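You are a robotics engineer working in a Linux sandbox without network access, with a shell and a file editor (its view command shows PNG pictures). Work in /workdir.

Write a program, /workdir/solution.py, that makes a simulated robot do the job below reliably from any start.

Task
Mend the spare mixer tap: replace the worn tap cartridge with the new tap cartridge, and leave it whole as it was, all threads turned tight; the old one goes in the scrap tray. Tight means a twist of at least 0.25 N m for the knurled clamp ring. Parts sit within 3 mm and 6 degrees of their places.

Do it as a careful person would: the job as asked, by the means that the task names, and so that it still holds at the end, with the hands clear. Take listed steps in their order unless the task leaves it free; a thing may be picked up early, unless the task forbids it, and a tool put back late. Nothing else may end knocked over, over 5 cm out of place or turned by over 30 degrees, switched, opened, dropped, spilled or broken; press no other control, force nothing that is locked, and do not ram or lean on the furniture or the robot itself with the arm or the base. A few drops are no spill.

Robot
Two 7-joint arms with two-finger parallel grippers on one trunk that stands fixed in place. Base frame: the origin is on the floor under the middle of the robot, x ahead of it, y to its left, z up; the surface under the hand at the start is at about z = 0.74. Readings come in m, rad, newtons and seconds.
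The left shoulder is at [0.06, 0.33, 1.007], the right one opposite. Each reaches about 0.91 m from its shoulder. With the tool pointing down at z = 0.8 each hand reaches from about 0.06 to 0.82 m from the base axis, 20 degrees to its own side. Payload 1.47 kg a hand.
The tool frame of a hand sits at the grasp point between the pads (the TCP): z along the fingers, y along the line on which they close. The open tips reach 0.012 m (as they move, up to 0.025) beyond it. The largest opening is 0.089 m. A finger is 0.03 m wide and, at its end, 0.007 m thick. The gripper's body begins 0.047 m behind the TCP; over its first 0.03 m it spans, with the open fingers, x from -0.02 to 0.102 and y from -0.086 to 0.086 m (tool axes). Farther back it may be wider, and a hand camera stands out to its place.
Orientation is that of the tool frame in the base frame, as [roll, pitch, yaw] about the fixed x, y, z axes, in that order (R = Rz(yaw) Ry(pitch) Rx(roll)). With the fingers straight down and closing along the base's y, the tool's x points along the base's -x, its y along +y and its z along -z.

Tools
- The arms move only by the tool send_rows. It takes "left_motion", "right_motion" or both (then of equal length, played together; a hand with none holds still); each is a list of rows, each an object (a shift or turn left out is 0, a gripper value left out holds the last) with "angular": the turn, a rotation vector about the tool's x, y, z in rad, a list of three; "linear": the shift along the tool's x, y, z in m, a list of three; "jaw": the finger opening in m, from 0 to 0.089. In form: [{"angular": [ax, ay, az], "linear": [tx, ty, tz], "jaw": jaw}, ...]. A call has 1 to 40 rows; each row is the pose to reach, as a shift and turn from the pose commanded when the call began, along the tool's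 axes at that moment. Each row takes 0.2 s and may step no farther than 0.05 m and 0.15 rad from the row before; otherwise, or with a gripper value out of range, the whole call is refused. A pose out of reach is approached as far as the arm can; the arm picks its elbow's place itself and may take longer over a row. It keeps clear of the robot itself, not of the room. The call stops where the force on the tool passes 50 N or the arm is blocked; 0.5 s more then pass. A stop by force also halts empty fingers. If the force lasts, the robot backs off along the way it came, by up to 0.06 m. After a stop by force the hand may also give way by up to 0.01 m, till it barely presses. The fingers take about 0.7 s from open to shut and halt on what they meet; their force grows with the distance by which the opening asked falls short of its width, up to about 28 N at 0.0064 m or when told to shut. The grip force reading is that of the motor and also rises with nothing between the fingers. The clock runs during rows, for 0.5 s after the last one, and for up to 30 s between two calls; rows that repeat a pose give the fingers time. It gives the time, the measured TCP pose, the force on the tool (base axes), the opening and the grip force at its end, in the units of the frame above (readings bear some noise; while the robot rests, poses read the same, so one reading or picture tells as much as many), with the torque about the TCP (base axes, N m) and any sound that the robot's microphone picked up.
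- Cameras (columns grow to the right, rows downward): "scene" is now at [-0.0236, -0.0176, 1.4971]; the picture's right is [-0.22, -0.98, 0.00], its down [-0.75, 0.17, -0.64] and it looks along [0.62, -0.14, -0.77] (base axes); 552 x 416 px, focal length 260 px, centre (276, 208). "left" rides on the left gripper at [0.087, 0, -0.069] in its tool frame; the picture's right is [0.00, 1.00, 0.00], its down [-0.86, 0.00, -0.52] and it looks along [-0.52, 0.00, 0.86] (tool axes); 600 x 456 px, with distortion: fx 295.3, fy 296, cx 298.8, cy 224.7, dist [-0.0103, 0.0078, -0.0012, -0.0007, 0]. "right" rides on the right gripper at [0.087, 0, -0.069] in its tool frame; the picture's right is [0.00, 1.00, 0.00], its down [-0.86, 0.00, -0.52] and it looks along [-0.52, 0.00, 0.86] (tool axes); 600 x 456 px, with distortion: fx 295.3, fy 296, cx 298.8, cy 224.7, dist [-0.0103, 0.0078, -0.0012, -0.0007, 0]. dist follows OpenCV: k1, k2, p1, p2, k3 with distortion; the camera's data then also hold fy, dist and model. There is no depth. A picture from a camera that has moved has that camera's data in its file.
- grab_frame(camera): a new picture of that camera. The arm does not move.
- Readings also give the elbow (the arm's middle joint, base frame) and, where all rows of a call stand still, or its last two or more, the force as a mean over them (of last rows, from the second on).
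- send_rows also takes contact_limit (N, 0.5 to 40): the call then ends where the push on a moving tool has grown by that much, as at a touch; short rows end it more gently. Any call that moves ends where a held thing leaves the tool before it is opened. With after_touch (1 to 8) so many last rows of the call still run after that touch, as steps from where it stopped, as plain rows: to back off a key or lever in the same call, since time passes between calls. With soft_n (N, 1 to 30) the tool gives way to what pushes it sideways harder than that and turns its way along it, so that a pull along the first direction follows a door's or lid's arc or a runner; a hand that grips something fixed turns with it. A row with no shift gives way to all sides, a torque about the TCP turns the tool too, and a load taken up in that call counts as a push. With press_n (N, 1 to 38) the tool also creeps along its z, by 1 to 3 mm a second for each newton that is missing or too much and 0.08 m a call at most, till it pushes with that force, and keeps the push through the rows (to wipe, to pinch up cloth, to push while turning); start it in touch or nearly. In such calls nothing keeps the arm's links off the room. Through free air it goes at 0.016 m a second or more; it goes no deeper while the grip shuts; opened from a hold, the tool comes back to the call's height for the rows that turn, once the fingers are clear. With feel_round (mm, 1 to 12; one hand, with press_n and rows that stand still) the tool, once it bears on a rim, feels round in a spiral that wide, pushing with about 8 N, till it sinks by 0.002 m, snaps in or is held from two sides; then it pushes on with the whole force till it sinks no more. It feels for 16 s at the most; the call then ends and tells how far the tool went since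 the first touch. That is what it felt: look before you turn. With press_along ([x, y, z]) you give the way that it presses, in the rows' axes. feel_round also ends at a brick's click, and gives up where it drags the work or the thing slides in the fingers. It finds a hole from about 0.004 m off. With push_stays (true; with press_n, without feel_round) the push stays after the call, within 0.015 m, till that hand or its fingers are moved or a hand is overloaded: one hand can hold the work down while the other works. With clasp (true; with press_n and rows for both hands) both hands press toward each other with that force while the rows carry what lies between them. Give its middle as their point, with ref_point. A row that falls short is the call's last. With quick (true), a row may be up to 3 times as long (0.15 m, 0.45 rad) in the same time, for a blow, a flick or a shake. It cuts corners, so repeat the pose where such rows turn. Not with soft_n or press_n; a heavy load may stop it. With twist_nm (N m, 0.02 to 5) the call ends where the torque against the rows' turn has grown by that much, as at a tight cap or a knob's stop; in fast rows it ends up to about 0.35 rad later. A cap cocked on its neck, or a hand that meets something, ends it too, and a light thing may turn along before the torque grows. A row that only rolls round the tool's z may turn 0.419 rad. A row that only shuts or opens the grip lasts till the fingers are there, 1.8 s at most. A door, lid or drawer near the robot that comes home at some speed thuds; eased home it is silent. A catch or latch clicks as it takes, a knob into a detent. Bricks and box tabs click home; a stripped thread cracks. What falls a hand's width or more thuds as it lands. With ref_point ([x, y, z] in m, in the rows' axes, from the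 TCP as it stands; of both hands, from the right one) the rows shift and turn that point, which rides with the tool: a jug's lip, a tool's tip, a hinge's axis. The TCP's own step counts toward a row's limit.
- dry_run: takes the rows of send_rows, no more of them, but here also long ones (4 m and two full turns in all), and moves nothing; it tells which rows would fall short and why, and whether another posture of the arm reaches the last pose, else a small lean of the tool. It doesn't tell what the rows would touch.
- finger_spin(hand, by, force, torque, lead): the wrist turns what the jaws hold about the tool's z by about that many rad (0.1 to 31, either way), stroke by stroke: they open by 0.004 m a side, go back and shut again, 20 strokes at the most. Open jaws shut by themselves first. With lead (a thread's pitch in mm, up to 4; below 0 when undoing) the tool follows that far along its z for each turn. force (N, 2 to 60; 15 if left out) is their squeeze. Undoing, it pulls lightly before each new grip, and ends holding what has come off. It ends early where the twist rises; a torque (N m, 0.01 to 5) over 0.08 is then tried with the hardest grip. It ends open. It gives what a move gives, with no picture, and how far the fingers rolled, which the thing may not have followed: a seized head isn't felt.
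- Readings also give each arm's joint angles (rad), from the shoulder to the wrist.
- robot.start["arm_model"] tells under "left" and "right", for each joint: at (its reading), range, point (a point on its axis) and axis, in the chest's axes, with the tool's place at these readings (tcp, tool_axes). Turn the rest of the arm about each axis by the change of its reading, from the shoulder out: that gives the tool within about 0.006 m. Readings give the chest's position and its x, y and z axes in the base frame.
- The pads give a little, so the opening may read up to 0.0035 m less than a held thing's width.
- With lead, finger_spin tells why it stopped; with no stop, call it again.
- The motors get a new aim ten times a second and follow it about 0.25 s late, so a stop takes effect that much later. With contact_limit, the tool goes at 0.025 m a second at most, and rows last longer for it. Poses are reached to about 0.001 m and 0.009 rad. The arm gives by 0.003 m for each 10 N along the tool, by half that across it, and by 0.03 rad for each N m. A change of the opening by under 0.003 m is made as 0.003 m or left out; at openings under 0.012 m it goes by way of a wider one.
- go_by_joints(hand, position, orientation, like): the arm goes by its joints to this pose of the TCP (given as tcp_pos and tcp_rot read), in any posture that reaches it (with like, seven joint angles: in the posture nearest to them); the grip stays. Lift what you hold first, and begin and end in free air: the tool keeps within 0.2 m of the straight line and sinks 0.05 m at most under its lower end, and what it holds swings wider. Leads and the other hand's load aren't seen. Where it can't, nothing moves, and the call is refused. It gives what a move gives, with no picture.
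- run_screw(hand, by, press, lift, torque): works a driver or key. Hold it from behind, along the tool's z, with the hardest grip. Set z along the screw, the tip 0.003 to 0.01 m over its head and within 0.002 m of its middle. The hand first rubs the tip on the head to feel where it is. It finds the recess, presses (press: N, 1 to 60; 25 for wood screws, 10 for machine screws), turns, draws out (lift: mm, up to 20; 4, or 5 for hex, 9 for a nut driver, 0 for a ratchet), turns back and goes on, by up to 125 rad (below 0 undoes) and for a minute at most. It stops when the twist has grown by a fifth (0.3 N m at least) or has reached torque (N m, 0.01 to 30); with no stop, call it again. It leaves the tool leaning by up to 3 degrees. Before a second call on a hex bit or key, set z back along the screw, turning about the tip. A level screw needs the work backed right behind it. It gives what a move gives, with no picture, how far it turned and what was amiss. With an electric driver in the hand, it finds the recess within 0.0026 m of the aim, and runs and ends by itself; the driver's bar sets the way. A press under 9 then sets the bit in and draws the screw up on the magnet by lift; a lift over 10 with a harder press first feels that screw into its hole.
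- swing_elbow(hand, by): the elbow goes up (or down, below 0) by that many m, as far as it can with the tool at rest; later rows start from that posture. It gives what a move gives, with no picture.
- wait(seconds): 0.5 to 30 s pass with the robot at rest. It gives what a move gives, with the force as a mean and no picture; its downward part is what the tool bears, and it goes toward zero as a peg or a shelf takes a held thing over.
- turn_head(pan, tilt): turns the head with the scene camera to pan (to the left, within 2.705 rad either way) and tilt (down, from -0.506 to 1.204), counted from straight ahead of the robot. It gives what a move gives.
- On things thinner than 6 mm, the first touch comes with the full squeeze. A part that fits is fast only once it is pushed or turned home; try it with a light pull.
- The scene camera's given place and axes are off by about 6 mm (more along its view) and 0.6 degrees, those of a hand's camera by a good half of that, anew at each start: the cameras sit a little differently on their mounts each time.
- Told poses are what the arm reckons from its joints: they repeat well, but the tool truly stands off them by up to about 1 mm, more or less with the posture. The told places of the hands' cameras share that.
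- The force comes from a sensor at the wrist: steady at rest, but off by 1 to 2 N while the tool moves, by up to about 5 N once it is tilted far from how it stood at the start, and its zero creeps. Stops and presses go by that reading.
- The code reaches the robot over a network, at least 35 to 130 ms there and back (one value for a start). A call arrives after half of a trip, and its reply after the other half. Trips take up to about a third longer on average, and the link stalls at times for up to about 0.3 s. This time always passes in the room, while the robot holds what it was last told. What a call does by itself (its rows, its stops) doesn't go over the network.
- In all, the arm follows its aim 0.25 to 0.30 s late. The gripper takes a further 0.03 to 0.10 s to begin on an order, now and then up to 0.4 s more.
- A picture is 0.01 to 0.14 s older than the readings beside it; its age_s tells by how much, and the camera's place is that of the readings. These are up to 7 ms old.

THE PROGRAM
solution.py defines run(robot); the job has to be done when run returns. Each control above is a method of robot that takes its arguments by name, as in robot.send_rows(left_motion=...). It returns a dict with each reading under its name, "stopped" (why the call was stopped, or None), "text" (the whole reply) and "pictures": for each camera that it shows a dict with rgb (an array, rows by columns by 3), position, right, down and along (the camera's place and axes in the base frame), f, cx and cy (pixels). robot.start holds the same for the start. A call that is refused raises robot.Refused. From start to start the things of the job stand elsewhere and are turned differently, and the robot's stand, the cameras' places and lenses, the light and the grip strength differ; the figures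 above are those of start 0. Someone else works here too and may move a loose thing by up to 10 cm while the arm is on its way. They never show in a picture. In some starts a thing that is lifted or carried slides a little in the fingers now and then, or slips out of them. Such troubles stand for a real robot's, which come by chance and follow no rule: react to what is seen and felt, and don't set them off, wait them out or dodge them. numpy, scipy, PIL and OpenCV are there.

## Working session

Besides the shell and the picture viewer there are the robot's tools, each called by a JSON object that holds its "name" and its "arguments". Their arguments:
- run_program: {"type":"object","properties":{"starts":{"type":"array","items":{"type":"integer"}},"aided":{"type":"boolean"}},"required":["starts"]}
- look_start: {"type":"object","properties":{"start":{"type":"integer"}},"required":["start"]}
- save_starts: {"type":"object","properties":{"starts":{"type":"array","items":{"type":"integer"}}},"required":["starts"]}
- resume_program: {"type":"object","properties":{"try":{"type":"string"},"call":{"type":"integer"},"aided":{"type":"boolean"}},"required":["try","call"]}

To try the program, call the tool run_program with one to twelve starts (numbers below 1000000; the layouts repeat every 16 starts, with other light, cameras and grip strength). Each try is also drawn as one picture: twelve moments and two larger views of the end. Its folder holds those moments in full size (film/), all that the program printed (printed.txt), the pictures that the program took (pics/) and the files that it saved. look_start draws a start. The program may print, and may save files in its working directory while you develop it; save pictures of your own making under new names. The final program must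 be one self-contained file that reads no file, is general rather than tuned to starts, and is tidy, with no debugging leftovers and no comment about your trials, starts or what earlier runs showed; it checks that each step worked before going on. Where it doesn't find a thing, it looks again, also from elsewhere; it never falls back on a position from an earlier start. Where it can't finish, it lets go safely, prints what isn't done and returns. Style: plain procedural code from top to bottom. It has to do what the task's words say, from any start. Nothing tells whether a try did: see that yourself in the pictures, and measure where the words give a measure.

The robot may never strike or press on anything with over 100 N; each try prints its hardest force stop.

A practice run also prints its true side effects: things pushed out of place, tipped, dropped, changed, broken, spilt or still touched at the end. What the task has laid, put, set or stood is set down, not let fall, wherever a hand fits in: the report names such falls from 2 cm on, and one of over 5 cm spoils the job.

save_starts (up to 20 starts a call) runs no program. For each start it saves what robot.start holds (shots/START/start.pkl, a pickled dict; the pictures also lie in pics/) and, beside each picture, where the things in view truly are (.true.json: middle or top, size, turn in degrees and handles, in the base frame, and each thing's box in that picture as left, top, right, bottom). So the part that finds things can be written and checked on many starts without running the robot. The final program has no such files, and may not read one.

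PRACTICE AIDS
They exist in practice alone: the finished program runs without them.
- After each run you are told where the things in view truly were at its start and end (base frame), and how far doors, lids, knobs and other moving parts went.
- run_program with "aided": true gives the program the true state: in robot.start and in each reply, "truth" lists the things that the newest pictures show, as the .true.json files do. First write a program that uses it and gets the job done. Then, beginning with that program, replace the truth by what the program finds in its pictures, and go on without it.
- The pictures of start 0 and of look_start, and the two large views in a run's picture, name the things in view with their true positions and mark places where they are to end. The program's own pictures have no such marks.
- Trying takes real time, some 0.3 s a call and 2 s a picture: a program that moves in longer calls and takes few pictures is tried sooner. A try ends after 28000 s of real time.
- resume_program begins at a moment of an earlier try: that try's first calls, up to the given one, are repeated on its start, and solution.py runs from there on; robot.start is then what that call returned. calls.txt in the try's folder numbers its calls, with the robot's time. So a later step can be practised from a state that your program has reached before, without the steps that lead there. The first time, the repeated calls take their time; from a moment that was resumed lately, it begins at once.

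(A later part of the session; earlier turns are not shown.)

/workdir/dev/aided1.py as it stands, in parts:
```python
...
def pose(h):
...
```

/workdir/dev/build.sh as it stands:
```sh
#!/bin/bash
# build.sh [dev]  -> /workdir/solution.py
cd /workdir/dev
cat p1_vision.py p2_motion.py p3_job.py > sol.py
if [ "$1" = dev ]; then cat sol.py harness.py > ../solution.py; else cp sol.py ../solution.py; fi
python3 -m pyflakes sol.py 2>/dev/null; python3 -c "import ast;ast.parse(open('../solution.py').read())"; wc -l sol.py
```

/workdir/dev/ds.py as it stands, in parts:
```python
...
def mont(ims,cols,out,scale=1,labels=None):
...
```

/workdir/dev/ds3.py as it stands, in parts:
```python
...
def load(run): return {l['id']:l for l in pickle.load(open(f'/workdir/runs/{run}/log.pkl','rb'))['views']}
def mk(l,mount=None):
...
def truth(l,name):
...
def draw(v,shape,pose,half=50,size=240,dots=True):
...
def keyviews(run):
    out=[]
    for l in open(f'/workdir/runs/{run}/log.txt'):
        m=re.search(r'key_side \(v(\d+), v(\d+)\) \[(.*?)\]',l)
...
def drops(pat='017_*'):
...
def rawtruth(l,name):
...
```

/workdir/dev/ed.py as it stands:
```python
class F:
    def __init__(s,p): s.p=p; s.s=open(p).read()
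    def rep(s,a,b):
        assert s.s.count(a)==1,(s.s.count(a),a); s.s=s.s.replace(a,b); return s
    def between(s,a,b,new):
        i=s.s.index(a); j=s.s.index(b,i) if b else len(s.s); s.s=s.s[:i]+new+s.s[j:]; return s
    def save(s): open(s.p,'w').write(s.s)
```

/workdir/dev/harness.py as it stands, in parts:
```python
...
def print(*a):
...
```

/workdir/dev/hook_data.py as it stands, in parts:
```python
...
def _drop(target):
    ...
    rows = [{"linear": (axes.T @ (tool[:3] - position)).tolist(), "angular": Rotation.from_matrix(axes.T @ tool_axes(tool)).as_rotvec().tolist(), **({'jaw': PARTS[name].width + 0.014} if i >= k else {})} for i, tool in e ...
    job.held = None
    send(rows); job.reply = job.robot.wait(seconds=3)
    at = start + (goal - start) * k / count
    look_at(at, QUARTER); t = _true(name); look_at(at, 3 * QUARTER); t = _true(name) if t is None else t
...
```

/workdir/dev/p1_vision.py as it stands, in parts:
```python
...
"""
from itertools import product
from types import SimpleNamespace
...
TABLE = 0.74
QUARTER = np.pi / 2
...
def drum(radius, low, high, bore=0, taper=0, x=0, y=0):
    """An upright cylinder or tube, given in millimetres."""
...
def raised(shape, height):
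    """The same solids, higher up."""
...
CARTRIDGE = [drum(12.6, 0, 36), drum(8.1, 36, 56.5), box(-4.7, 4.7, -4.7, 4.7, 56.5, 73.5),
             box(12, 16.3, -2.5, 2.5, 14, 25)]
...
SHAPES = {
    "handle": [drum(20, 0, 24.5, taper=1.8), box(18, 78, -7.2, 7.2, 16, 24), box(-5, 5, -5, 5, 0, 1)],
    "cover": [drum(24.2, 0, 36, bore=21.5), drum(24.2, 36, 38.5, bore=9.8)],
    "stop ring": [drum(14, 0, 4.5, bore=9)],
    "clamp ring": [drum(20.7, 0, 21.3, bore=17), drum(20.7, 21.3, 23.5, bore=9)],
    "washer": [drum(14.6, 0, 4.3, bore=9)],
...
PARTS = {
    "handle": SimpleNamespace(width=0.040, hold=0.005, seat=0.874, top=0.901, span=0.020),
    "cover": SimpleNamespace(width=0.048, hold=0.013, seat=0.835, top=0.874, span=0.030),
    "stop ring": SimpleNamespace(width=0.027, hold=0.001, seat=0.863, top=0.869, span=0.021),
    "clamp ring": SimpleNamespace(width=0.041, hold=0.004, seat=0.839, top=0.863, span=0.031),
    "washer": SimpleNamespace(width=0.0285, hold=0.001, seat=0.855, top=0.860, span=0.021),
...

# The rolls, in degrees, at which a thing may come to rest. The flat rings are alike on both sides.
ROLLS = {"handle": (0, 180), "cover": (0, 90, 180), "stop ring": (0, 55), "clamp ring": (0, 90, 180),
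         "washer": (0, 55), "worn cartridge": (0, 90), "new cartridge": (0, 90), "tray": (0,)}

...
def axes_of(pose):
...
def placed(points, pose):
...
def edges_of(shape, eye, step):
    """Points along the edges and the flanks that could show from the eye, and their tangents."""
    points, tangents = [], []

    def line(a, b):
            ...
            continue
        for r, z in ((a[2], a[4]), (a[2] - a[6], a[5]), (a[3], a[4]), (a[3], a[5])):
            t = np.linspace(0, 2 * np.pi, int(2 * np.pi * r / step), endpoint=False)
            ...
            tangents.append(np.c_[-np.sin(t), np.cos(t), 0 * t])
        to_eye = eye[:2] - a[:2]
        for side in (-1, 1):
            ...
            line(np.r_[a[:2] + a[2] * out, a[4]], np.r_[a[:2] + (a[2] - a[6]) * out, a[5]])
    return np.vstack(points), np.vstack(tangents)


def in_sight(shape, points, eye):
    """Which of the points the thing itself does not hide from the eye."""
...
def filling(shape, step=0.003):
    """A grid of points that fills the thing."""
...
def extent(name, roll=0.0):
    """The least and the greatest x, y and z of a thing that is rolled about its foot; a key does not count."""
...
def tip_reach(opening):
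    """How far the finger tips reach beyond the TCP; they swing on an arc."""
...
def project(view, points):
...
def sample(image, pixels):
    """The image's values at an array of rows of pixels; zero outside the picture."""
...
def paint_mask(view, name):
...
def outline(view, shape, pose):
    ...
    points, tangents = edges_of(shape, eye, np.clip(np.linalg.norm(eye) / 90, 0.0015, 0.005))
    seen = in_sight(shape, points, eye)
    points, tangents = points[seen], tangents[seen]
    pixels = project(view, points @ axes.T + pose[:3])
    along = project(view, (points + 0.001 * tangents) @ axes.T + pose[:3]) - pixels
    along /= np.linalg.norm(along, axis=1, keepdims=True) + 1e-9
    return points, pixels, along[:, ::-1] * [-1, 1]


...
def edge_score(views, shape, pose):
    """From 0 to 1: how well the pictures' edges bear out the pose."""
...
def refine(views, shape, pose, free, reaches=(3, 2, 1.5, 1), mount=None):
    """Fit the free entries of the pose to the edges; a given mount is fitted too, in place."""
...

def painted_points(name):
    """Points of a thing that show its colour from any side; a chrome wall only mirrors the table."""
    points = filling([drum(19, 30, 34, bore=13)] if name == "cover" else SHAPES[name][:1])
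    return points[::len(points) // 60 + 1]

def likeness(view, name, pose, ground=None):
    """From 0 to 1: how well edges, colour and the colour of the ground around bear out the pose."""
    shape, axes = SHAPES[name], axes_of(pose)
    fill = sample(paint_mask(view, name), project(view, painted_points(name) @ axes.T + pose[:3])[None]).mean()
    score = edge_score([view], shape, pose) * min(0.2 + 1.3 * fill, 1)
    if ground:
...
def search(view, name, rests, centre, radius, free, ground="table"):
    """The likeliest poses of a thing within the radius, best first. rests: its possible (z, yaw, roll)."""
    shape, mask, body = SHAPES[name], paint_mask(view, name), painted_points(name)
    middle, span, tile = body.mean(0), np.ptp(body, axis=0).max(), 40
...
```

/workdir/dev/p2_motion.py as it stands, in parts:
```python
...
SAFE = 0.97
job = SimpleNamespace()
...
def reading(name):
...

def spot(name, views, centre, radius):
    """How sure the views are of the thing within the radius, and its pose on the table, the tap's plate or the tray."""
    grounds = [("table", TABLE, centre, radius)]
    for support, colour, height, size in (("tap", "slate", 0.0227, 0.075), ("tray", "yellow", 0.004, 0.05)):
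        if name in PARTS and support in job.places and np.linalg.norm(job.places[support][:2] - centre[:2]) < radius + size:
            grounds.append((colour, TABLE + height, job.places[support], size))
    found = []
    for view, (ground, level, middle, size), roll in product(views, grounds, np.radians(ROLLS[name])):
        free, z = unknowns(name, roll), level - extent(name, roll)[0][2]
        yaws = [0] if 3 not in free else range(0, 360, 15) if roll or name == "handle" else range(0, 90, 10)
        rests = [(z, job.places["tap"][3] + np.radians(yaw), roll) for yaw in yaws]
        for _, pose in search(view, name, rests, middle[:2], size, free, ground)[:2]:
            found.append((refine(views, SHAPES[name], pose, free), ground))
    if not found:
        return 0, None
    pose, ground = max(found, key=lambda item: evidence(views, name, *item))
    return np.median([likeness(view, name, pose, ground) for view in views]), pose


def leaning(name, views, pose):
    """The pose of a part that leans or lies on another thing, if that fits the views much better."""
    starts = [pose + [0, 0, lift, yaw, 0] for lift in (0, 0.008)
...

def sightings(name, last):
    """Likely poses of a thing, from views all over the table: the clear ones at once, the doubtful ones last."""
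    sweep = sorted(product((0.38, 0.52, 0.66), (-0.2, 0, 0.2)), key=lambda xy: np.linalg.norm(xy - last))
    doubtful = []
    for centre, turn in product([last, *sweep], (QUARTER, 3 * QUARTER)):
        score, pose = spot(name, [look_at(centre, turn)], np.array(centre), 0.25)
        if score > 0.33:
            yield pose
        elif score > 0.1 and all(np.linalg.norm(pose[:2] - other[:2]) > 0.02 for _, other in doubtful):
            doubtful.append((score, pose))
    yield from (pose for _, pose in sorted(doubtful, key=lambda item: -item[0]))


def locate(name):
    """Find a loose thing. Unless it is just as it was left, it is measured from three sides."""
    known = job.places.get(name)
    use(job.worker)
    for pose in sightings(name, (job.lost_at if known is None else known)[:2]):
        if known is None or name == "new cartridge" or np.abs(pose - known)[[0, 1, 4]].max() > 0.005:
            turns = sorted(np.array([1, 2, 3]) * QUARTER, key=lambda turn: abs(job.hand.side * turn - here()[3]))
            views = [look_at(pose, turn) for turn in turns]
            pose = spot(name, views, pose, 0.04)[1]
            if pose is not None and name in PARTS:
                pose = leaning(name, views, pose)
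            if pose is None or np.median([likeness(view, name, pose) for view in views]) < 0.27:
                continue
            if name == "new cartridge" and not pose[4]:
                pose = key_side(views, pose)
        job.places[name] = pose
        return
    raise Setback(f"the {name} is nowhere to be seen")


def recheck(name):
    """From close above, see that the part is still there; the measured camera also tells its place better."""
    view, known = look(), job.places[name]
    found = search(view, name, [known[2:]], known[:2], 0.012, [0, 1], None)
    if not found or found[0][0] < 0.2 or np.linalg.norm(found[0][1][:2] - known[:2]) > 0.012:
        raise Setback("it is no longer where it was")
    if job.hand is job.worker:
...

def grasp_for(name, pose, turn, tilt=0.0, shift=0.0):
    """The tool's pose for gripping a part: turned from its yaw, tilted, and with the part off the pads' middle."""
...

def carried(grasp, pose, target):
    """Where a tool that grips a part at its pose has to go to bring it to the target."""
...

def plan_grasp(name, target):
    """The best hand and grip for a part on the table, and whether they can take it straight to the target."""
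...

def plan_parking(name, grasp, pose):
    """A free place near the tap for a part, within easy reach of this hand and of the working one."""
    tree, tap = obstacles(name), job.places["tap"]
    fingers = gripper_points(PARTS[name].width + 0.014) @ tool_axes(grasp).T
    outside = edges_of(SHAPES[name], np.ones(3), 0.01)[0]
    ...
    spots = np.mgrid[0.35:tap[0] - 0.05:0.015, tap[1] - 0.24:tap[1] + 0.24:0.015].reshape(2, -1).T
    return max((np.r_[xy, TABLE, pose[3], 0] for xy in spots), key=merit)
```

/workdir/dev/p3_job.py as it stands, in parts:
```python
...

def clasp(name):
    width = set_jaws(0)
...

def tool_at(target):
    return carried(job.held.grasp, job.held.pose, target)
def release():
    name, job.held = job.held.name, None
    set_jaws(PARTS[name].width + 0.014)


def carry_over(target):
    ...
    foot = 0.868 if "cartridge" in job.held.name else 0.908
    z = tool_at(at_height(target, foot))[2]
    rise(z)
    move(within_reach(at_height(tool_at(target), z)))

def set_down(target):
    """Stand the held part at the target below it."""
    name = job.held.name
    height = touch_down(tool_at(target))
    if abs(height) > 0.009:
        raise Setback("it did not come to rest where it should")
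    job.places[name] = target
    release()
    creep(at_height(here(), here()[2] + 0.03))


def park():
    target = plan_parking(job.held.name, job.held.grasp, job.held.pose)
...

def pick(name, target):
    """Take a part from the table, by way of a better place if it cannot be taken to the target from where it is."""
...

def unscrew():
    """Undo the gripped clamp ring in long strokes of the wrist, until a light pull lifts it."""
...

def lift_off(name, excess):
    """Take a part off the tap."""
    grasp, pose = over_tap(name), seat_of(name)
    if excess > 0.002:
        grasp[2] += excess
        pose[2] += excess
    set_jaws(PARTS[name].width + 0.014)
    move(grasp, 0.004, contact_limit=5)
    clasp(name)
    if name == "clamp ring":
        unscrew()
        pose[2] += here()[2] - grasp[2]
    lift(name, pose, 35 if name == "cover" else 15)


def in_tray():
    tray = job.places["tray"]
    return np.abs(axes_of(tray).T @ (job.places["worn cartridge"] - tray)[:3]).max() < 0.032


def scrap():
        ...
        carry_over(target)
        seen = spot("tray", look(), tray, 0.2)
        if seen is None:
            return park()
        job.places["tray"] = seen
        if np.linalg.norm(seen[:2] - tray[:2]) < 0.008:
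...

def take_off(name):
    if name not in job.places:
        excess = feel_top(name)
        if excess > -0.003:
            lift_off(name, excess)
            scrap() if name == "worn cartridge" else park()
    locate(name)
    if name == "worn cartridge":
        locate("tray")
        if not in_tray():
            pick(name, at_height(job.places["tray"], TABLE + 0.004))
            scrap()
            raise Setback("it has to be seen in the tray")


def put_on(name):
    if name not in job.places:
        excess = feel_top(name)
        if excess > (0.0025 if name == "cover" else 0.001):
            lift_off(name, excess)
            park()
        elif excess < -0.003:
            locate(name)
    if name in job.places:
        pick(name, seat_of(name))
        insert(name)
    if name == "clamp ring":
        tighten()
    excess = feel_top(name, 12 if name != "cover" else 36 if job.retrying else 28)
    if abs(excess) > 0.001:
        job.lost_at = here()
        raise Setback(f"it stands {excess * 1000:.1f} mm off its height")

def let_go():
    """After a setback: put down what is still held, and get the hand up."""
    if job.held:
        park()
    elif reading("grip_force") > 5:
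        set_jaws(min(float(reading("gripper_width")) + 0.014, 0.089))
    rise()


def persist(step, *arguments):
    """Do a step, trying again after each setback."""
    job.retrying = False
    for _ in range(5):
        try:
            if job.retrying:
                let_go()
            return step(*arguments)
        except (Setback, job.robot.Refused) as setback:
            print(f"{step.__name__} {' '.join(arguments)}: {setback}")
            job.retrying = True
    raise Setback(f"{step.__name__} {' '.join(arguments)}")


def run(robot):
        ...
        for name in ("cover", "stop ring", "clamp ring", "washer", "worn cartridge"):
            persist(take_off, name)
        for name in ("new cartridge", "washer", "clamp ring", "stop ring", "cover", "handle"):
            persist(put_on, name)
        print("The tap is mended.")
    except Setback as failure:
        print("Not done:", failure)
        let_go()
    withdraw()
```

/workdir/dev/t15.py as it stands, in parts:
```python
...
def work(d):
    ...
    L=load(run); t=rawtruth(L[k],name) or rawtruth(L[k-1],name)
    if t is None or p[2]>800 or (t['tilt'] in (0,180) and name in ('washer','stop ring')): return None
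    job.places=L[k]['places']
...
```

```bash
cd /workdir/dev; cat > t16.py <<'E'
from t15 import *
def work(d):
    run,name,p,k=d
    L=load(run); t=rawtruth(L[k],name) or rawtruth(L[k-1],name)
    if t is None or name not in ('cover','clamp ring'): return []
    job.places=L[k]['places']; out=[]
    for j in (k-3,k-2):
        v=mk(L[j]); c=np.array(L[j]['r'][L[j]['hand']+'_tcp_pos'])
        sc,q=spot(name,[v],c,0.25)
        if np.linalg.norm(mid(name,q)[:2]-t['centre'][:2])>0.025: out.append((draw(v,SHAPES[name],q,45,200),'%s %s %.2f r%d z%d'%(run[9:],name[:5],sc,np.degrees(q[4]),q[2]*1000)))
    return out
if __name__=='__main__':
    R=sum(Pool(2).map(work,sorted(drops(),key=lambda d:d[1]),1),[])
    mont([r[0] for r in R],6,'a.png',1,[r[1] for r in R])
E
export OMP_NUM_THREADS=1 OPENBLAS_NUM_THREADS=1; python3 t16.py
```

```text
(no output)
```

View /workdir/pics/a.png

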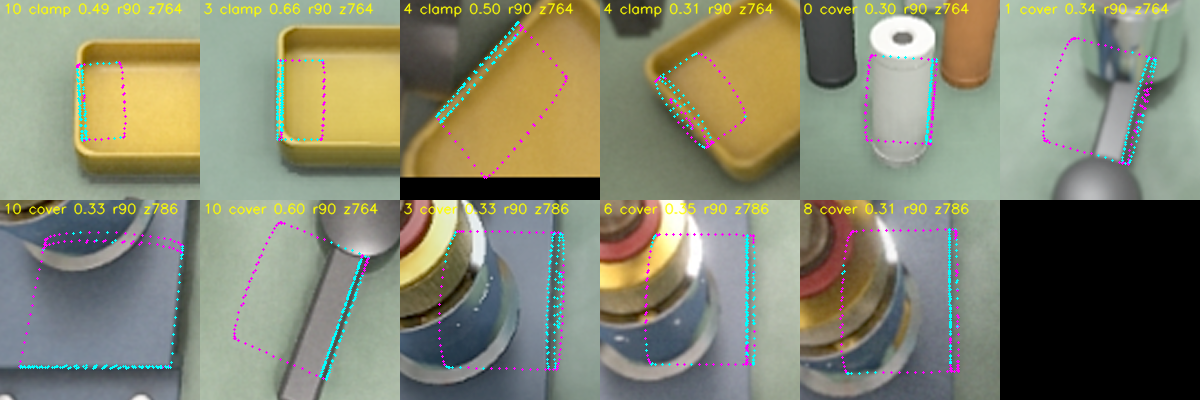

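```bash
cd /workdir/dev; cat > e3.py <<'E'
from ed import F
f=F('p1_vision.py')
f.between('''        for r, z in ((a[2], a[4])''','''        to_eye =''','''        circles += [(*a[:2], r, z) for r, z in ((a[2], a[4]), (a[2] - a[6], a[5]), (a[3], a[4]), (a[3], a[5]))]
''')
f.rep('''    points, tangents = [], []
''','''    points, tangents, circles = [], [], []
''')
f.rep('''    return np.vstack(points), np.vstack(tangents)
''','''    for x, y, r, z in circles:
        is_flush_joint = circles.count((x, y, r, z)) > 1
        t = np.linspace(0, 2 * np.pi, 0 if is_flush_joint else int(2 * np.pi * r / step), endpoint=False)
        points.append(np.c_[x + r * np.cos(t), y + r * np.sin(t), 0 * t + z])
        tangents.append(np.c_[-np.sin(t), np.cos(t), 0 * t])
    return np.vstack(points), np.vstack(tangents)
''')
f.between('def painted_points','    return points[::len','''def painted_points(name, roll):
    """Points of a thing that show its colour from any side; an upright chrome wall only mirrors the table."""
    cover = [drum(19, 3 if np.sin(roll) > 0.7 else 31, 36, bore=13)]
    points = filling(cover if name == "cover" else SHAPES[name][:1])
''')
f.rep('''    fill = sample(paint_mask(view, name), project(view, painted_points(name) @ axes.T + pose[:3])[None]).mean()
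''','''    fill = sample(paint_mask(view, name), project(view, placed(painted_points(name, pose[4]), pose))[None]).mean()
''')
f.rep('paint_mask(view, name), painted_points(name)','paint_mask(view, name), painted_points(name, rests[0][2])')
f.save()
E
python3 e3.py; ./build.sh dev; sed -i 's/if t is None or p\[2\]>800 or/if t is None or p[2]>800 or name not in sys.argv[1:] or/' t15.py
export OMP_NUM_THREADS=1 OPENBLAS_NUM_THREADS=1; python3 t15.py cover "clamp ring"; python3 t16.py
```

```text
1002 sol.py
0   clamp  tilt 169 z 756| 0.50  0.56   7s| 0.53 roll 180  err [ 1  0 -4]  5s
1   clamp  tilt 180 z 752| 0.68  0.70X  8s| 0.49 roll 180  err [ 1 -1  0]  5s
10  clamp  tilt   0 z 752| 0.45X 0.52   7s| 0.75 roll   0  err [1 2 0]  2s
3   clamp  tilt   0 z 752| 0.78  0.55X  8s| 0.74 roll   0  err [0 0 0]  6s
4   clamp  tilt  48 z 764| 0.57X 0.37X 11s| 0.35 roll  10* err [ 0  1 -8]  7s
6   clamp  tilt   0 z 752| 0.74  0.36   8s| 0.69 roll   0  err [-1  1  0]  6s
8   clamp  tilt 180 z 752| 0.58  0.67  11s| 0.58 roll 180  err [ 0 -1  0]  7s
0   cover  tilt 180 z 759| 0.35  0.33X 11s| 0.55 roll 180  err [1 1 0]  3s
1   cover  tilt  30 z 769| 0.29  0.23X 10s| 0.38 roll   8* err [ 0 -6 -6]  4s
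10  cover  tilt  90 z 765| 0.46  0.34X 11s| 0.30 roll  90  err [-1 13 -1]  3s
3   cover  tilt 180 z 759| 0.26  0.30  12s| 0.55 roll 180  err [0 1 0]  3s
4   cover  tilt   0 z 759| 0.49  0.61  12s| 0.50 roll   0  err [2 0 0]  4s
6   cover  tilt  90 z 764| 0.39  0.27X 14s| 0.35 roll  90  err [-1 -1  0]  3s
8   cover  tilt 180 z 759| 0.35X 0.49  14s| 0.52 roll 180  err [ 0 -1  0]  4s
```

View /workdir/pics/a.png

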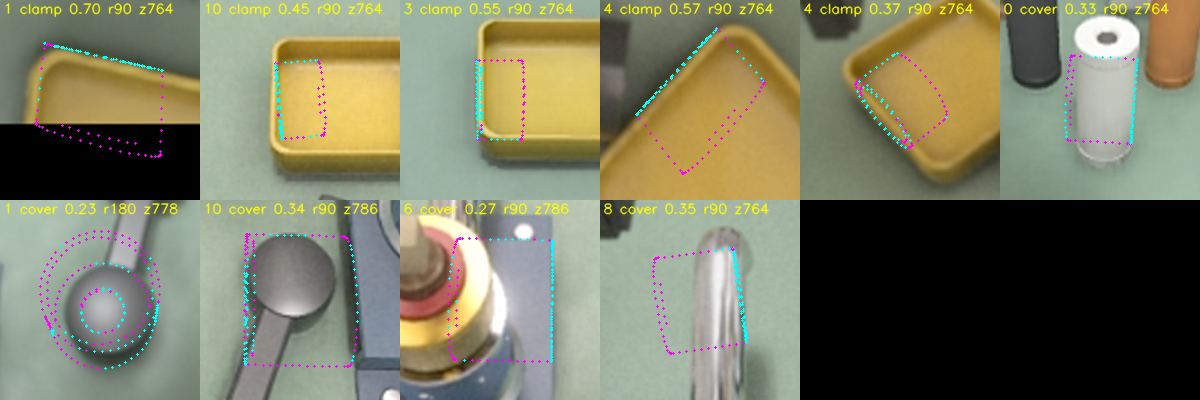

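```bash
cd /workdir/dev; cat > e4.py <<'E'
from ed import F
f=F('p1_vision.py')
f.between('''    seen = in_sight(shape, points, eye)
''','''    along = project''','''    pixels = project(view, points @ axes.T + pose[:3])
    seen = np.flatnonzero(in_sight(shape, points, eye))
    seen = seen[np.unique((pixels[seen] / 3).round() @ [1, 1e4], return_index=True)[1]]
    points, tangents, pixels = points[seen], tangents[seen], pixels[seen]
''')
f.save()
f=F('p2_motion.py')
f.between('def spot(name','def leaning','''def spot(name, views, centre, radius):
    """Likely poses of a thing within the radius, on the table, the tap's plate or the tray, the best first."""
    grounds = [("table", TABLE, centre, radius)]
    for support, colour, height, size in (("tap", "slate", 0.0227, 0.075), ("tray", "yellow", 0.004, 0.05)):
        place = job.places.get(support)
        if name in PARTS and place is not None and np.linalg.norm(place[:2] - centre[:2]) < radius + size:
            grounds.append((colour, TABLE + height, place, size))
    found = []
    for view, (ground, level, middle, size), roll in product(views, grounds, np.radians(ROLLS[name])):
        if roll == QUARTER and ground != "table" and "cartridge" not in name:
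            continue
        free, z = unknowns(name, roll), level - extent(name, roll)[0][2]
        yaws = [0] if 3 not in free else range(0, 360, 15) if roll or name == "handle" else range(0, 90, 10)
        rests = [(z, job.places["tap"][3] + np.radians(yaw), roll) for yaw in yaws]
        for _, pose in search(view, name, rests, middle[:2], size, free, ground)[:3]:
            found.append((refine(views, SHAPES[name], pose, free), ground))
    found.sort(key=lambda item: -evidence(views, name, *item))
    return [(np.median([likeness(view, name, pose, ground) for view in views]), pose) for pose, ground in found]


''')
f.between('def sightings','def recheck','''def sightings(name, last):
    """Likely poses of a thing, from views all over the table: the clear ones at once, the doubtful ones last."""
    sweep = sorted(product((0.38, 0.52, 0.66), (-0.2, 0, 0.2)), key=lambda xy: np.linalg.norm(xy - last))
    doubtful = []
    for centre, turn in product([last, *sweep], (QUARTER, 3 * QUARTER)):
        found = spot(name, [look_at(centre, turn)], np.array(centre), 0.25)
        yield from (pose for score, pose in found if score > 0.35)
        doubtful += [item for item in found if item[0] > 0.1]
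    yield from (pose for _, pose in sorted(doubtful, key=lambda item: -item[0]))


def inspect(name, guess):
    """The pose of a thing as seen from three sides, or None if these views do not bear it out."""
    turns = sorted(np.array([1, 2, 3]) * QUARTER, key=lambda turn: abs(job.hand.side * turn - here()[3]))
    views = [look_at(guess, turn) for turn in turns]
    for _, pose in spot(name, views, guess, 0.04)[:1]:
        if name in PARTS:
            pose = leaning(name, views, pose)
        if np.median([likeness(view, name, pose) for view in views]) > 0.27:
            return key_side(views, pose) if name == "new cartridge" and not pose[4] else pose
    return None


def locate(name):
    """Find a loose thing; unless it is just as it was left, and has no key to tell, it is inspected anew."""
    known, tried = job.places.get(name), []
    use(job.worker)
    for guess in sightings(name, (job.lost_at if known is None else known)[:2]):
        if len(tried) < 8 and all(np.linalg.norm(guess[:2] - other[:2]) > 0.03 for other in tried):
            tried.append(guess)
            as_left = known is not None and np.abs(guess - known)[[0, 1, 4]].max() < 0.005
            pose = guess if as_left and name != "new cartridge" else inspect(name, guess)
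            if pose is not None:
                job.places[name] = pose
                return
    raise Setback(f"the {name} is nowhere to be seen")


''')
f.between('def grasp_for','def carried','''def opening_for(name, pose):
    """How wide the jaws open round a part; a fallen one is taken by its widest part, and with more room."""
    return 2 * extent(name)[1][1] + 0.022 if pose[4] else PARTS[name].width + 0.014


def grasp_for(name, pose, turn, tilt=0.0, shift=0.0):
    """The tool's pose for gripping a part: turned from its yaw, tilted, and with the part off the pads' middle.

    Of a fallen part the fingers cover only the half at its foot, and leave the other for the other hand.
    """
    part, lean = PARTS[name], np.sin(pose[4])
    tips = pose[:3] + [0, 0, part.hold]
    if pose[4]:
        tips = placed(np.array([0, -0.01 * lean, extent(name)[1][2] / 2 - 0.0025 - 0.015 * abs(lean)]), pose)
        tips[2] = max(tips[2], pose[2] + extent(name, pose[4])[0][2] + 0.002)
    tool = np.r_[tips[:2], tips[2] + 0.005 * abs(tilt), pose[3] + turn, tilt]
    tool[:3] -= tool_axes(tool) @ [shift - 0.028 * tilt, 0, tip_reach(part.width)]
    return tool


''')
f.between('def plan_grasp','def plan_parking','''def turns_for(name, pose):
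    """The turns from a part's yaw at which the jaws meet two flat or round sides."""
    if name == "handle":
        return [0, np.pi]
    if pose[4] % np.pi:
        return [-QUARTER, QUARTER]
    return np.arange(0, 4, 1 if "cartridge" in name else 1 / 3) * QUARTER


def plan_grasp(name, target):
    """The best hand and grip for a part, and what that grip is good for: "place", "hand over" or only "park"."""
    pose, tree = job.places[name], obstacles(name)
    points = gripper_points(opening_for(name, pose))
    grips = [(0, 0), (-0.35, 0), (0.35, 0)] + [(0, -0.012), (0, 0.012)] * (not pose[4])
    overturned = pose[4] % (2 * np.pi) > 1.2 and name not in FLAT and (name != "handle" or np.cos(pose[4]) < -0.98)
    options = []
    for hand, turn, (tilt, shift) in product(job.hands, turns_for(name, pose), grips):
        grasp, purpose = grasp_for(name, pose, turn, tilt, shift), "park"
        if overturned and not tilt:
            purpose = "hand over"
        elif hand is job.worker and not tilt and not pose[4] and ease(hand, carried(grasp, pose, target)) > 0.003:
            purpose = "place"
        merit = min(room(tree, points @ tool_axes(grasp).T + grasp[:3], 0.01), 2 * ease(hand, grasp))
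        merit += 0.004 * (purpose != "park") - 0.003 * abs(tilt) - 0.15 * abs(shift)
        options.append((merit + 0.0005 * np.cos(grasp[3] - hand.side * QUARTER), hand, (turn, tilt, shift), purpose))
    return max(options, key=lambda option: option[0])[1:]


''')
f.rep('''    fingers = gripper_points(PARTS[name].width + 0.014) @''','''    fingers = gripper_points(opening_for(name, pose)) @''')
f.rep('''    return max((np.r_[xy, TABLE, pose[3], 0] for xy in spots), key=merit)''','''    z = TABLE - extent(name, pose[4])[0][2]
    return max((np.r_[xy, z, pose[3:]] for xy in spots), key=merit)''')
f.save()
F('p1_vision.py').rep('''# The rolls, in degrees, at which a thing may come to rest. The flat rings are alike on both sides.
''','''# The rolls, in degrees, at which a thing may come to rest. The flat rings are alike on both sides.
FLAT = ("stop ring", "washer")
''').save()

f=F('p3_job.py')
f.between('def clasp','def tool_at','''def clasp(name, loosely=False):
    """Grip a part and check its width; loosely, any of its widths will do."""
    width, least = set_jaws(0), PARTS[name].width
    if not (least - 0.005 < width < 2 * extent(name)[1][1] + 0.008 if loosely else abs(width - least) < 0.003):
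        raise Setback(f"the jaws closed to {width * 1000:.0f} mm")


def lift(name, pose, limit=10):
    """Lift a gripped part from its pose and note how it lies in the jaws, which have drawn it to their middle."""
    grasp, across = here(), measured()[1][:, 1]
    pose = pose - np.r_[across * (across @ (pose[:3] - grasp[:3])), 0, 0]
    job.places.pop(name, None)
    job.held, job.lost_at = SimpleNamespace(name=name, grasp=grasp, pose=pose), pose
    if move(at_height(grasp, grasp[2] + 0.035), 0.003, contact_limit=limit):
        move(grasp, 0.003, contact_limit=limit)
        release()
        raise Setback("it is caught on something")


''')
f.rep('''    name, job.held = job.held.name, None
    set_jaws(PARTS[name].width + 0.014)
''','''    job.held = None
    set_jaws(min(float(reading("gripper_width")) + 0.014, 0.089))
''')
f.rep('''    z = tool_at(at_height(target, foot))[2]
''','''    z = tool_at(at_height(target, foot - extent(job.held.name, target[4])[0][2]))[2]
''')
f.between('def set_down','def park','''def set_down(target):
    """Set the held part down at the target below it."""
    if touch_down(tool_at(target), 0.03) > 0.02:
        job.free &= np.linalg.norm(VOXELS - target[:3], axis=-1) > 0.03
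        raise Setback("something was in the way")
    job.places[job.held.name] = target
    release()
    creep(at_height(here(), here()[2] + 0.03))


''')
f.between('def pick','def unscrew','''def back_out():
    """Draw the open fingers straight back from a hand-over, and leave the middle to the other hand."""
    move(here() - np.r_[0.07 * measured()[1][:, 2], 0, 0])
    withdraw()


def hand_over():
    """Hold an overturned part out to the other hand, which takes it by its top and so can stand it up."""
    giver, held, meeting = job.hand, job.held, np.array([0.40, 0, 1.0])
    taker, half = next(hand for hand in job.hands if hand is not giver), extent(held.name)[1][2] / 2
    in_hand = tool_axes(held.grasp).T
    axis = in_hand @ axes_of(held.pose)[:, 2]
    way = 1 if axis[0] > 0.7 else -1
    offer = np.r_[meeting, way * giver.side * QUARTER, np.arctan2(way * axis[2], way * axis[0])]
    offer[:3] -= tool_axes(offer) @ (in_hand @ (held.pose[:3] - held.grasp[:3]) + half * axis)
    rise(1.0)
    move(offer * [1, 1, 1, 1, 0])
    move(offer)

    gap = 0.0025 + tip_reach(PARTS[held.name].width)
    take = np.r_[meeting + [0, taker.side * gap, 0], giver.side * QUARTER, -QUARTER]
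    job.hand, job.held = taker, None
    try:
        move(take * [1, 1, 1, 1, 0] + [0, 0.18 * taker.side, 0, 0, 0], jaw=opening_for(held.name, held.pose))
        move(take + [0, 0.05 * taker.side, 0, 0, 0])
        creep(take, 0.004)
        clasp(held.name, True)
    except Setback:
        release()
        back_out()
        job.hand, job.held = giver, held
        raise
    job.hand = giver
    release()
    back_out()
    upright = np.r_[meeting - [0, 0, half + gap], take[3] - held.grasp[3] + held.pose[3], 0]
    job.hand, job.held = taker, SimpleNamespace(name=held.name, grasp=np.r_[meeting, take[3], 0], pose=upright)
    move(job.held.grasp)


def pick(name, target):
    """Take a part from the table; one that cannot be taken to the target as it lies is first stood somewhere better."""
    for _ in range(4):
        locate(name)
        hand, grip, purpose = plan_grasp(name, target)
        use(hand)
        grasp = grasp_for(name, job.places[name], *grip)
        move(within_reach(at_height(grasp, SAFE)), jaw=opening_for(name, job.places[name]))
        creep(within_reach(at_height(grasp, grasp[2] + 0.05)))
        recheck(name)
        pose = job.places[name]
        grasp = grasp_for(name, pose, *grip)
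        creep(at_height(grasp, grasp[2] + 0.035))
        if move(grasp, 0.004, contact_limit=4) and here()[2] > grasp[2] + 0.003:
            raise Setback("something was in the way")
        clasp(name, pose[4] != 0)
        pose[3] = here()[3] - grip[0] if "cartridge" in name or pose[4] else pose[3]
        if purpose == "place":
            free = [0, 1, 3] if name == "handle" else [0, 1]
            return lift(name, refine([look()], SHAPES[name], pose, free, (4, 3, 2, 1.5, 1)))
        lift(name, pose)
        if purpose == "hand over":
            hand_over()
        park()
        job.lost_at = job.places.pop(name)
    raise Setback("no grip takes it to its place")


def feel_top(name, press=0):
    """How much higher than at first the part stands on the tap; well below zero if it is not there."""
    part = PARTS[name]
    use(job.worker)
    tool = at_height(over_tap(name), part.top + tip_reach(part.span))
    rise(0.96)
    move(within_reach(at_height(tool, 0.96)), jaw=part.span)
    set_jaws(part.span)
    touch_down(tool)
    if press:
        send([{}] * 10, press_n=press)
    excess = here()[2] - tool[2]
    rise(0.945)
    if abs(excess) < 0.0025:
        job.first_felt.setdefault(part.top, excess)
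    return excess - job.first_felt.get(part.top, 0)


''')
f.between('def lift_off','def in_tray','''def lift_off(name, excess):
    """Take a part off the tap. One that stands too high may hang askew: it is taken wide and low, from either side."""
    grasp, pose, askew = over_tap(name), seat_of(name), excess > 0.006
    if excess > 0.002:
        grasp[2] += excess - 0.005 * askew
        pose[2] += excess
    if askew and name != "handle" and job.setbacks % 2 == 0:
        grasp[3] = np.pi
    move(at_height(grasp, here()[2]), jaw=0.089 if askew else PARTS[name].width + 0.014)
    set_jaws(0.089 if askew else PARTS[name].width + 0.014)
    move(grasp, 0.004, contact_limit=5)
    clasp(name, askew)
    if name == "clamp ring" and not askew:
        unscrew()
        pose[2] += here()[2] - grasp[2]
    lift(name, pose, 35 if name == "cover" else 15)


''')
f.rep('''        seen = spot("tray", look(), tray, 0.2)
        if seen is None:
            return park()
''','''        score, seen = (spot("tray", [look()], tray, 0.2) or [(0, None)])[0]
        if score < 0.3:
            return park()
''')
f.between('def take_off','def put_on','''def take_off(name):
    """Take a part off the tap, if it is still there, and see where it is then."""
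    if name not in job.places:
        excess = feel_top(name)
        if excess > -0.003:
            lift_off(name, excess)
            if name == "worn cartridge" and excess < 0.002:
                scrap()
            else:
                park()
    locate(name)


def throw_out():
    """See that the worn cartridge stands in the tray, and put it there if it does not."""
    for _ in range(3):
        locate("worn cartridge")
        locate("tray")
        if in_tray():
            return
        pick("worn cartridge", at_height(job.places["tray"], TABLE + 0.004))
        scrap()
    raise Setback("it does not stay in the tray")


''')
f.rep('''    tray = job.places["tray"]
    return np.abs(axes_of(tray).T @ (job.places["worn cartridge"] - tray)[:3]).max() < 0.032
''','''    tray, worn = job.places["tray"], job.places["worn cartridge"]
    return not worn[4] and np.abs(axes_of(tray).T @ (worn - tray)[:3]).max() < 0.032
''')
f.rep('''def put_on(name):
''','''def put_on(name):
    """Put a part on the tap, taking it off first if it sits badly, and feel that it is home."""
''')
f.rep('36 if job.retrying else 28','36 if job.setbacks else 28')
f.rep('''    if abs(excess) > 0.001:
''','''    if not -0.002 < excess < 0.001:
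''')
f.between('def let_go','def run','''def let_go():
    """After a setback: put down what is still held, and get the hand up."""
    if job.held:
        park()
    elif reading("grip_force") > 5:
        release()
    rise()


def persist(step, *arguments):
    """Do a step, trying again after each setback."""
    title = " ".join([step.__name__.replace("_", " "), *arguments])
    for job.setbacks in range(6):
        try:
            if job.setbacks:
                let_go()
            return step(*arguments)
        except (Setback, job.robot.Refused) as setback:
            print(f"{title}: {setback}")
    raise Setback(title)


''')
f.rep('''            persist(take_off, name)
''','''            persist(take_off, name)
        persist(throw_out)
''')
f.between('''    except Setback as failure:''',None,'''    except Setback as failure:
        print(f"The tap is not mended: '{failure}' and the steps after it are not done.")
    for step in (let_go, withdraw):
        with suppress(Setback):
            persist(step)
''')
f.save()
F('p1_vision.py').rep('from itertools','from contextlib import suppress\nfrom itertools').save()
E
python3 e4.py; ./build.sh dev; sed -i 's/sc,q=spot(name,\[v\],c,0.25)/sc,q=spot(name,[v],c,0.25)[0]/; s/q=spot(name,vs,np.array(t\[.centre.\]),0.05)\[1\]/q=spot(name,vs,np.array(t["centre"]),0.05)[0][1]/' t15.py t16.py
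export OMP_NUM_THREADS=1 OPENBLAS_NUM_THREADS=1; python3 t15.py cover "clamp ring" handle
```

```text
1093 sol.py
0   clamp  tilt 169 z 756| 0.45  0.53   7s| 0.48 roll 180  err [ 1  0 -4]  5s
1   clamp  tilt 180 z 752| 0.65  0.52   7s| 0.47 roll 180  err [0 0 0]  5s
10  clamp  tilt   0 z 752| 0.30X 0.54   6s| 0.73 roll   0  err [1 2 0]  3s
3   clamp  tilt   0 z 752| 0.77  0.31   7s| 0.75 roll   0  err [0 0 0]  6s
4   clamp  tilt  48 z 764| 0.22X 0.23   9s| 0.32 roll   9* err [ 2 -3 -8]  6s
6   clamp  tilt   0 z 752| 0.73  0.37   7s| 0.70 roll   0  err [-1  1  0]  6s
8   clamp  tilt 180 z 752| 0.55  0.65   8s| 0.56 roll 180  err [0 0 0]  6s
0   cover  tilt 180 z 759| 0.37  0.27  11s| 0.51 roll 180  err [1 1 0]  4s
1   cover  tilt  30 z 769| 0.40  0.29   9s| 0.36 roll   6* err [-1 -8  2]  4s
10  cover  tilt  90 z 765| 0.45  0.40   9s| 0.41 roll  90  err [ 1 -4 -1]  3s
3   cover  tilt 180 z 759| 0.27  0.30   9s| 0.51 roll 180  err [0 1 0]  3s
4   cover  tilt   0 z 759| 0.49  0.59   8s| 0.49 roll   0  err [2 0 0]  4s
6   cover  tilt  90 z 764| 0.37  0.21X  9s| 0.39 roll  90  err [0 2 0]  3s
8   cover  tilt 180 z 759| 0.33  0.48  10s| 0.48 roll 180  err [ 0 -2  0]  3s
0   handle tilt 180 z 753| 0.66  0.71  11s| 0.43 roll 180  err [ 0  0 -1]  4s
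1   handle tilt   0 z 753| 0.61  0.70  17s| 0.62 roll   0  err [ 1  1 -1]  4s
10  handle tilt   0 z 753| 0.60  0.63  11s| 0.59 roll   0  err [ 2  1 -1] 10s
2   handle tilt 180 z 753| 0.28X 0.14X 11s| 0.56 roll 180  err [ 2  1 -1] 12s
3   handle tilt 180 z 753| 0.14X 0.60  13s| 0.42 roll 180  err [ 2 -3 -1]  9s
4   handle tilt 122 z 770| 0.24  0.25  17s| 0.28 roll 180  err [ 4 -4  5] 14s
6   handle tilt 180 z 753| 0.64  0.54  13s| 0.54 roll 180  err [ 1  2 -1]  4s
8   handle tilt 180 z 753| 0.62  0.64  16s| 0.42 roll 180  err [ 1  0 -1]  4s
```

```bash
cd /workdir/dev; cat > t17.py <<'E'
from ds3 import *
from multiprocessing import Pool
def work(run):
    L=load(run); s=run; txt=open(f'/workdir/runs/{run}/log.txt').read()
    t=next(rawtruth(l,'cover') for l in L.values() if rawtruth(l,'cover'))['centre'][:2]
    for i,m in enumerate(re.findall(r'calibrate shape .* -> \(\[(.*?)\], \((.*?)\)\) mount \[(.*?)\] score (\S+)',txt)):
        ids=[int(x.strip()[1:]) for x in m[1].split(',')]; vs=[mk(L[j]) for j in ids]; l=L[ids[0]]
        shape=SHAPES['tap'] if i==0 else (SHAPES["tap"] + raised(SHAPES["cover"], PARTS["cover"].seat - TABLE)+ raised(CARTRIDGE[1:3], PARTS["worn cartridge"].seat - TABLE))
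        mount=l['mount'].copy(); p=refine(vs,shape,l['places']['tap'],[0,1,3],(6,5,4,3,2,1.5,1),mount)
        s+=' | old %s new %s dm %s sc %s %.2f'%(np.round(np.array(m[0].split()[:2],float)-np.array(t)*1000,1),np.round((p[:2]-t)*1000,1),np.round(mount*1000-np.array(m[2].split(),float),1)[[0,1,2,3,4]] if i else '',m[3],edge_score(vs,shape,p))
    job.places=L[max(L)]['places']
    for a,b,p in keyviews(run)[:1]:
        vs=[mk(L[a]),mk(L[b])]; t=truth(L[b],'new cartridge'); job.places=L[b]['places']
        sc,q=spot('new cartridge',vs,p,0.04)[0]; q2=leaning('new cartridge',vs,q); q3=key_side(vs,q2)
        s+=' | cart %.2f %s %s yaw %.0f'%(sc,'LEAN' if q2 is not q else '',np.round((q3-t)[[0,1,2,4]]*1000),np.degrees(wrap(q3[3]-t[3])))
    return s
if __name__=='__main__':
    for r in Pool(2).map(work,[d.split('/')[-1] for d in sorted(glob.glob('/workdir/runs/016_*'))],1): print(r[9:])
E
export OMP_NUM_THREADS=1 OPENBLAS_NUM_THREADS=1; python3 t17.py
```

```text
21 | old [0.4 1.1] new [0.3 1.1] dm  sc 0.48 0.49 | old [0.4 0.9] new [0.4 0.9] dm [-0.   1.6  0.5  6.5  0.1] sc 0.47 0.48 | cart 0.45  [1. 2. 0. 0.] yaw -4
23 | old [0.7 0.1] new [0.7 0. ] dm  sc 0.52 0.53 | old [0.7 0.1] new [0.7 0. ] dm [ 0.1  1.   0.5  4.5 -0.1] sc 0.55 0.56 | cart 0.47  [1. 0. 0. 0.] yaw 6
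25 | old [0.4 0.4] new [0.4 0.3] dm  sc 0.49 0.49 | old [0.3 0.4] new [0.3 0.3] dm [ 0.1  0.5  0.2  2.1 -0.3] sc 0.55 0.54 | cart 0.38  [-0. -1.  0.  0.] yaw -1
27 | old [-0.1 -0.1] new [-0.2 -0.3] dm  sc 0.50 0.50 | old [-0.1 -0.3] new [-0.1 -0.3] dm [-0.1  0.4  0.1  2.   0.1] sc 0.53 0.54 | cart 0.62  [ 1. -0.  0.  0.] yaw 0
29 | old [0.8 0.4] new [0.7 0.4] dm  sc 0.50 0.51 | old [0.9 0.5] new [0.9 0.5] dm [ 0.   0.6  0.3  2.9 -0.2] sc 0.52 0.52 | cart 0.49  [ 1. -0.  0.  0.] yaw -0
33 | old [0.1 0.2] new [-0. -0.] dm  sc 0.49 0.49 | old [-0.4  0. ] new [-0.4 -0. ] dm [ 0.   0.5  0.3  2.2 -0. ] sc 0.53 0.54 | cart 0.51  [-0. -1.  0.  0.] yaw 3
34 | old [-0.4  0.5] new [-0.4  0.5] dm  sc 0.46 0.46 | old [-0.5  0.3] new [-0.5  0.3] dm [0.  0.5 0.1 2.3 0.2] sc 0.50 0.51 | cart 0.52  [-0.  0.  0.  0.] yaw -8
35 | old [0.1 0.8] new [0.1 0.8] dm  sc 0.51 0.51 | old [0.  0.6] new [-0.   0.5] dm [-0.1  0.7  0.3  3.3  0.5] sc 0.54 0.55 | cart 0.42  [ 1. -0.  0.  0.] yaw 1
36 | old [ 0. -1.] new [-0.1 -1. ] dm  sc 0.49 0.50 | old [-0.4 -1.1] new [-0.4 -1.1] dm [0.  0.4 0.2 2.  0.3] sc 0.50 0.51 | cart 0.40  [ 0. -0.  0.  0.] yaw -10
38 | old [0.1 0.1] new [0.1 0.1] dm  sc 0.50 0.50 | old [0.3 0.1] new [0.3 0. ] dm [-0.1  0.5  0.   1.9  0.7] sc 0.54 0.54 | cart 0.46  [ 1. -1.  0.  0.] yaw -7
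40 | old [0.7 1.3] new [0.7 1.3] dm  sc 0.52 0.53 | old [0.7 1.3] new [0.6 1.3] dm [ 0.1  0.4  0.2  1.7 -0.2] sc 0.53 0.54 | cart 0.46  [0. 2. 0. 0.] yaw 11
42 | old [-0.6  2.5] new [-0.6  2.5] dm  sc 0.49 0.50 | old [-0.3  2.7] new [-0.3  2.6] dm [-0.   0.7  0.3  2.9  0.2] sc 0.52 0.52 | cart 0.41  [-1.  2.  0.  0.] yaw -4
```

```bash
cd /workdir/dev; cat p1.bak p2.bak p3.bak > solold.py; cat > t18.py <<'E'
import sys,importlib,pickle,glob,re,numpy as np
from multiprocessing import Pool
import ds3
M=importlib.import_module(sys.argv[1])
def work(run):
    L=ds3.load(run); txt=open(f'/workdir/runs/{run}/log.txt').read(); mount=np.zeros(6); tap=None; out=[]
    for i,m in enumerate(re.findall(r'calibrate shape .* -> \(\[(.*?)\], \((.*?)\)\) mount',txt)):
        ids=[int(x.strip()[1:]) for x in m[1].split(',')]; vs=[ds3.mk(L[j],mount) for j in ids]; l=L[ids[0]]; hand=l['hand']
        shape=M.SHAPES['tap'] if i==0 else (M.SHAPES["tap"] + M.raised(M.SHAPES["cover"], 0.835 - 0.74)+ M.raised(M.CARTRIDGE[1:3], 0.819 - 0.74))
        M.refine(vs,shape,l['places']['tap'],[0,1,3],(6,5,4,3,2,1.5,1),mount)
    for name,k in re.findall(r'recheck (.*?) -> None v(\d+)',txt):
        l=L.get(int(k)+1)
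        if l is None or l['hand']!=hand or l['r'][hand+'_tcp_pos'][2]>0.84: continue
        t=ds3.truth(l,name)
        if t is None: continue
        v=ds3.mk(l,mount); p=M.refine([v],M.SHAPES[name],l['places'][name],[0,1,3] if name=='handle' else [0,1],(4,3,2,1.5,1))
        R=M.Rotation.from_euler('xyz',l['r'][hand+'_tcp_rot']).as_matrix()
        out.append((name,(R.T@np.r_[p[:2]-t[:2],0])[:2]*1000,(R.T@np.r_[p[:2]-l['r'][hand+'_tcp_pos'][:2],0])[1]*1000))
    return out
if __name__=='__main__':
    R=sum(Pool(2).map(work,[d.split('/')[-1] for d in sorted(glob.glob('/workdir/runs/016_*'))],1),[])
    for n in sorted({r[0] for r in R}):
        e=np.array([r[1] for r in R if r[0]==n]); print(n,len(e),e.mean(0).round(2),e.std(0).round(2),'y-centre',np.mean([r[2] for r in R if r[0]==n]).round(2))
E
export OMP_NUM_THREADS=1 OPENBLAS_NUM_THREADS=1; python3 t18.py solold; echo; python3 t18.py sol
```

```text
clamp ring 11 [-0.03  0.09] [0.92 0.42] y-centre 0.05
cover 11 [0.35 0.01] [1.01 0.49] y-centre 0.01
handle 11 [0.43 0.12] [0.87 0.58] y-centre 0.01
new cartridge 13 [0.53 0.17] [0.8  0.63] y-centre 0.2
stop ring 11 [-0.19  0.31] [0.85 0.63] y-centre 0.16
washer 12 [ 0.53 -0.01] [0.89 0.67] y-centre 0.07

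clamp ring 11 [-0.25  0.12] [0.99 0.4 ] y-centre 0.08
cover 11 [-0.04  0.07] [1.   0.49] y-centre 0.08
handle 11 [0.06 0.17] [0.79 0.6 ] y-centre 0.06
new cartridge 13 [0.28 0.2 ] [0.76 0.64] y-centre 0.23
stop ring 11 [-0.55  0.32] [0.8  0.62] y-centre 0.16
washer 12 [ 0.17 -0.03] [0.85 0.66] y-centre 0.05
```

```bash
cd /workdir/dev; cat > hook_drop.py <<'E'

# ---- practice only: let parts fall on their way, to exercise the recovery
_rng = np.random.default_rng()
_S['drop'] = None
_carry = carry_over
def carry_over(target):
    name = job.held.name
    if _S['drop'] != name: return _carry(target)
    _S['drop'] = None
    z = tool_at(at_height(target, 0.868 if "cartridge" in name else 0.908))[2]
    rise(z)
    goal = within_reach(at_height(tool_at(target), z)); start, (position, axes) = here(), measured()
    goal[3] = wrap(goal[3], middle_yaw(job.hand, goal))
    count = int(max(np.linalg.norm(goal[:3] - start[:3]) / 0.02, np.linalg.norm(goal[3:] - start[3:]) / 0.125)) + 1
    k = min(int(_rng.uniform(0.05, 0.9) * count), 30)
    tools = list(np.linspace(start, goal, count + 1)[1:k + 3]); tools += [tools[-1]] * 5
    rows = [{"linear": (axes.T @ (tool[:3] - position)).tolist(), "angular": Rotation.from_matrix(axes.T @ tool_axes(tool)).as_rotvec().tolist(), **({'jaw': PARTS[name].width + 0.014 if i < k + 3 else 0} if i >= k else {})} for i, tool in enumerate(tools)]
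    held, job.held = job.held, None
    send(rows); set_jaws(0); job.held = held
    _log('DROP', name)
    send([{}])
for _n in ('hand_over', 'inspect', 'throw_out'): _wrap(_n)
def _setup(robot):
    job.robot, job.reply, job.places, job.first_felt, job.held = robot, robot.start, {}, {}, None
    job.free = np.zeros(VOXELS.shape[:-1], bool)
    chest, chest_axes = np.array(robot.start["chest position"]), np.array(robot.start["chest axes"])
    job.hands = [SimpleNamespace(name=name, side=side, mount=np.zeros(6), shoulder=chest + robot.start["arm_model"][name]["point"][0] @ chest_axes) for name, side in (("left", 1), ("right", -1))]
    job.hand = job.hands[0]
    persist(survey); persist(measure_tap); persist(locate, "tray"); persist(locate, "new cartridge")
def fetch(name):
    pick(name, seat_of(name)); park(); locate(name)
def _job(robot):
    _setup(robot)
    for name in ("handle", "cover", "stop ring", "clamp ring", "washer", "worn cartridge", "new cartridge"):
        _S['drop'] = name if name in _DROPS else None
        try:
            if name != 'new cartridge': persist(take_off, name)
            if name == 'worn cartridge': persist(throw_out)
            elif name in _DROPS: persist(fetch, name)
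            _log('RESULT', name, 'ok', _f(_true(name)))
        except Setback as e:
            _log('RESULT', name, 'FAILED', e); let_go()
        if name == 'handle': persist(measure_axis)
        if name == _DROPS[-1]: break
_run = _job
E
./build.sh dev; cat hook_drop.py >> ../solution.py; echo "_DROPS=['handle','cover']" >> ../solution.py
```

```text
1093 sol.py
```

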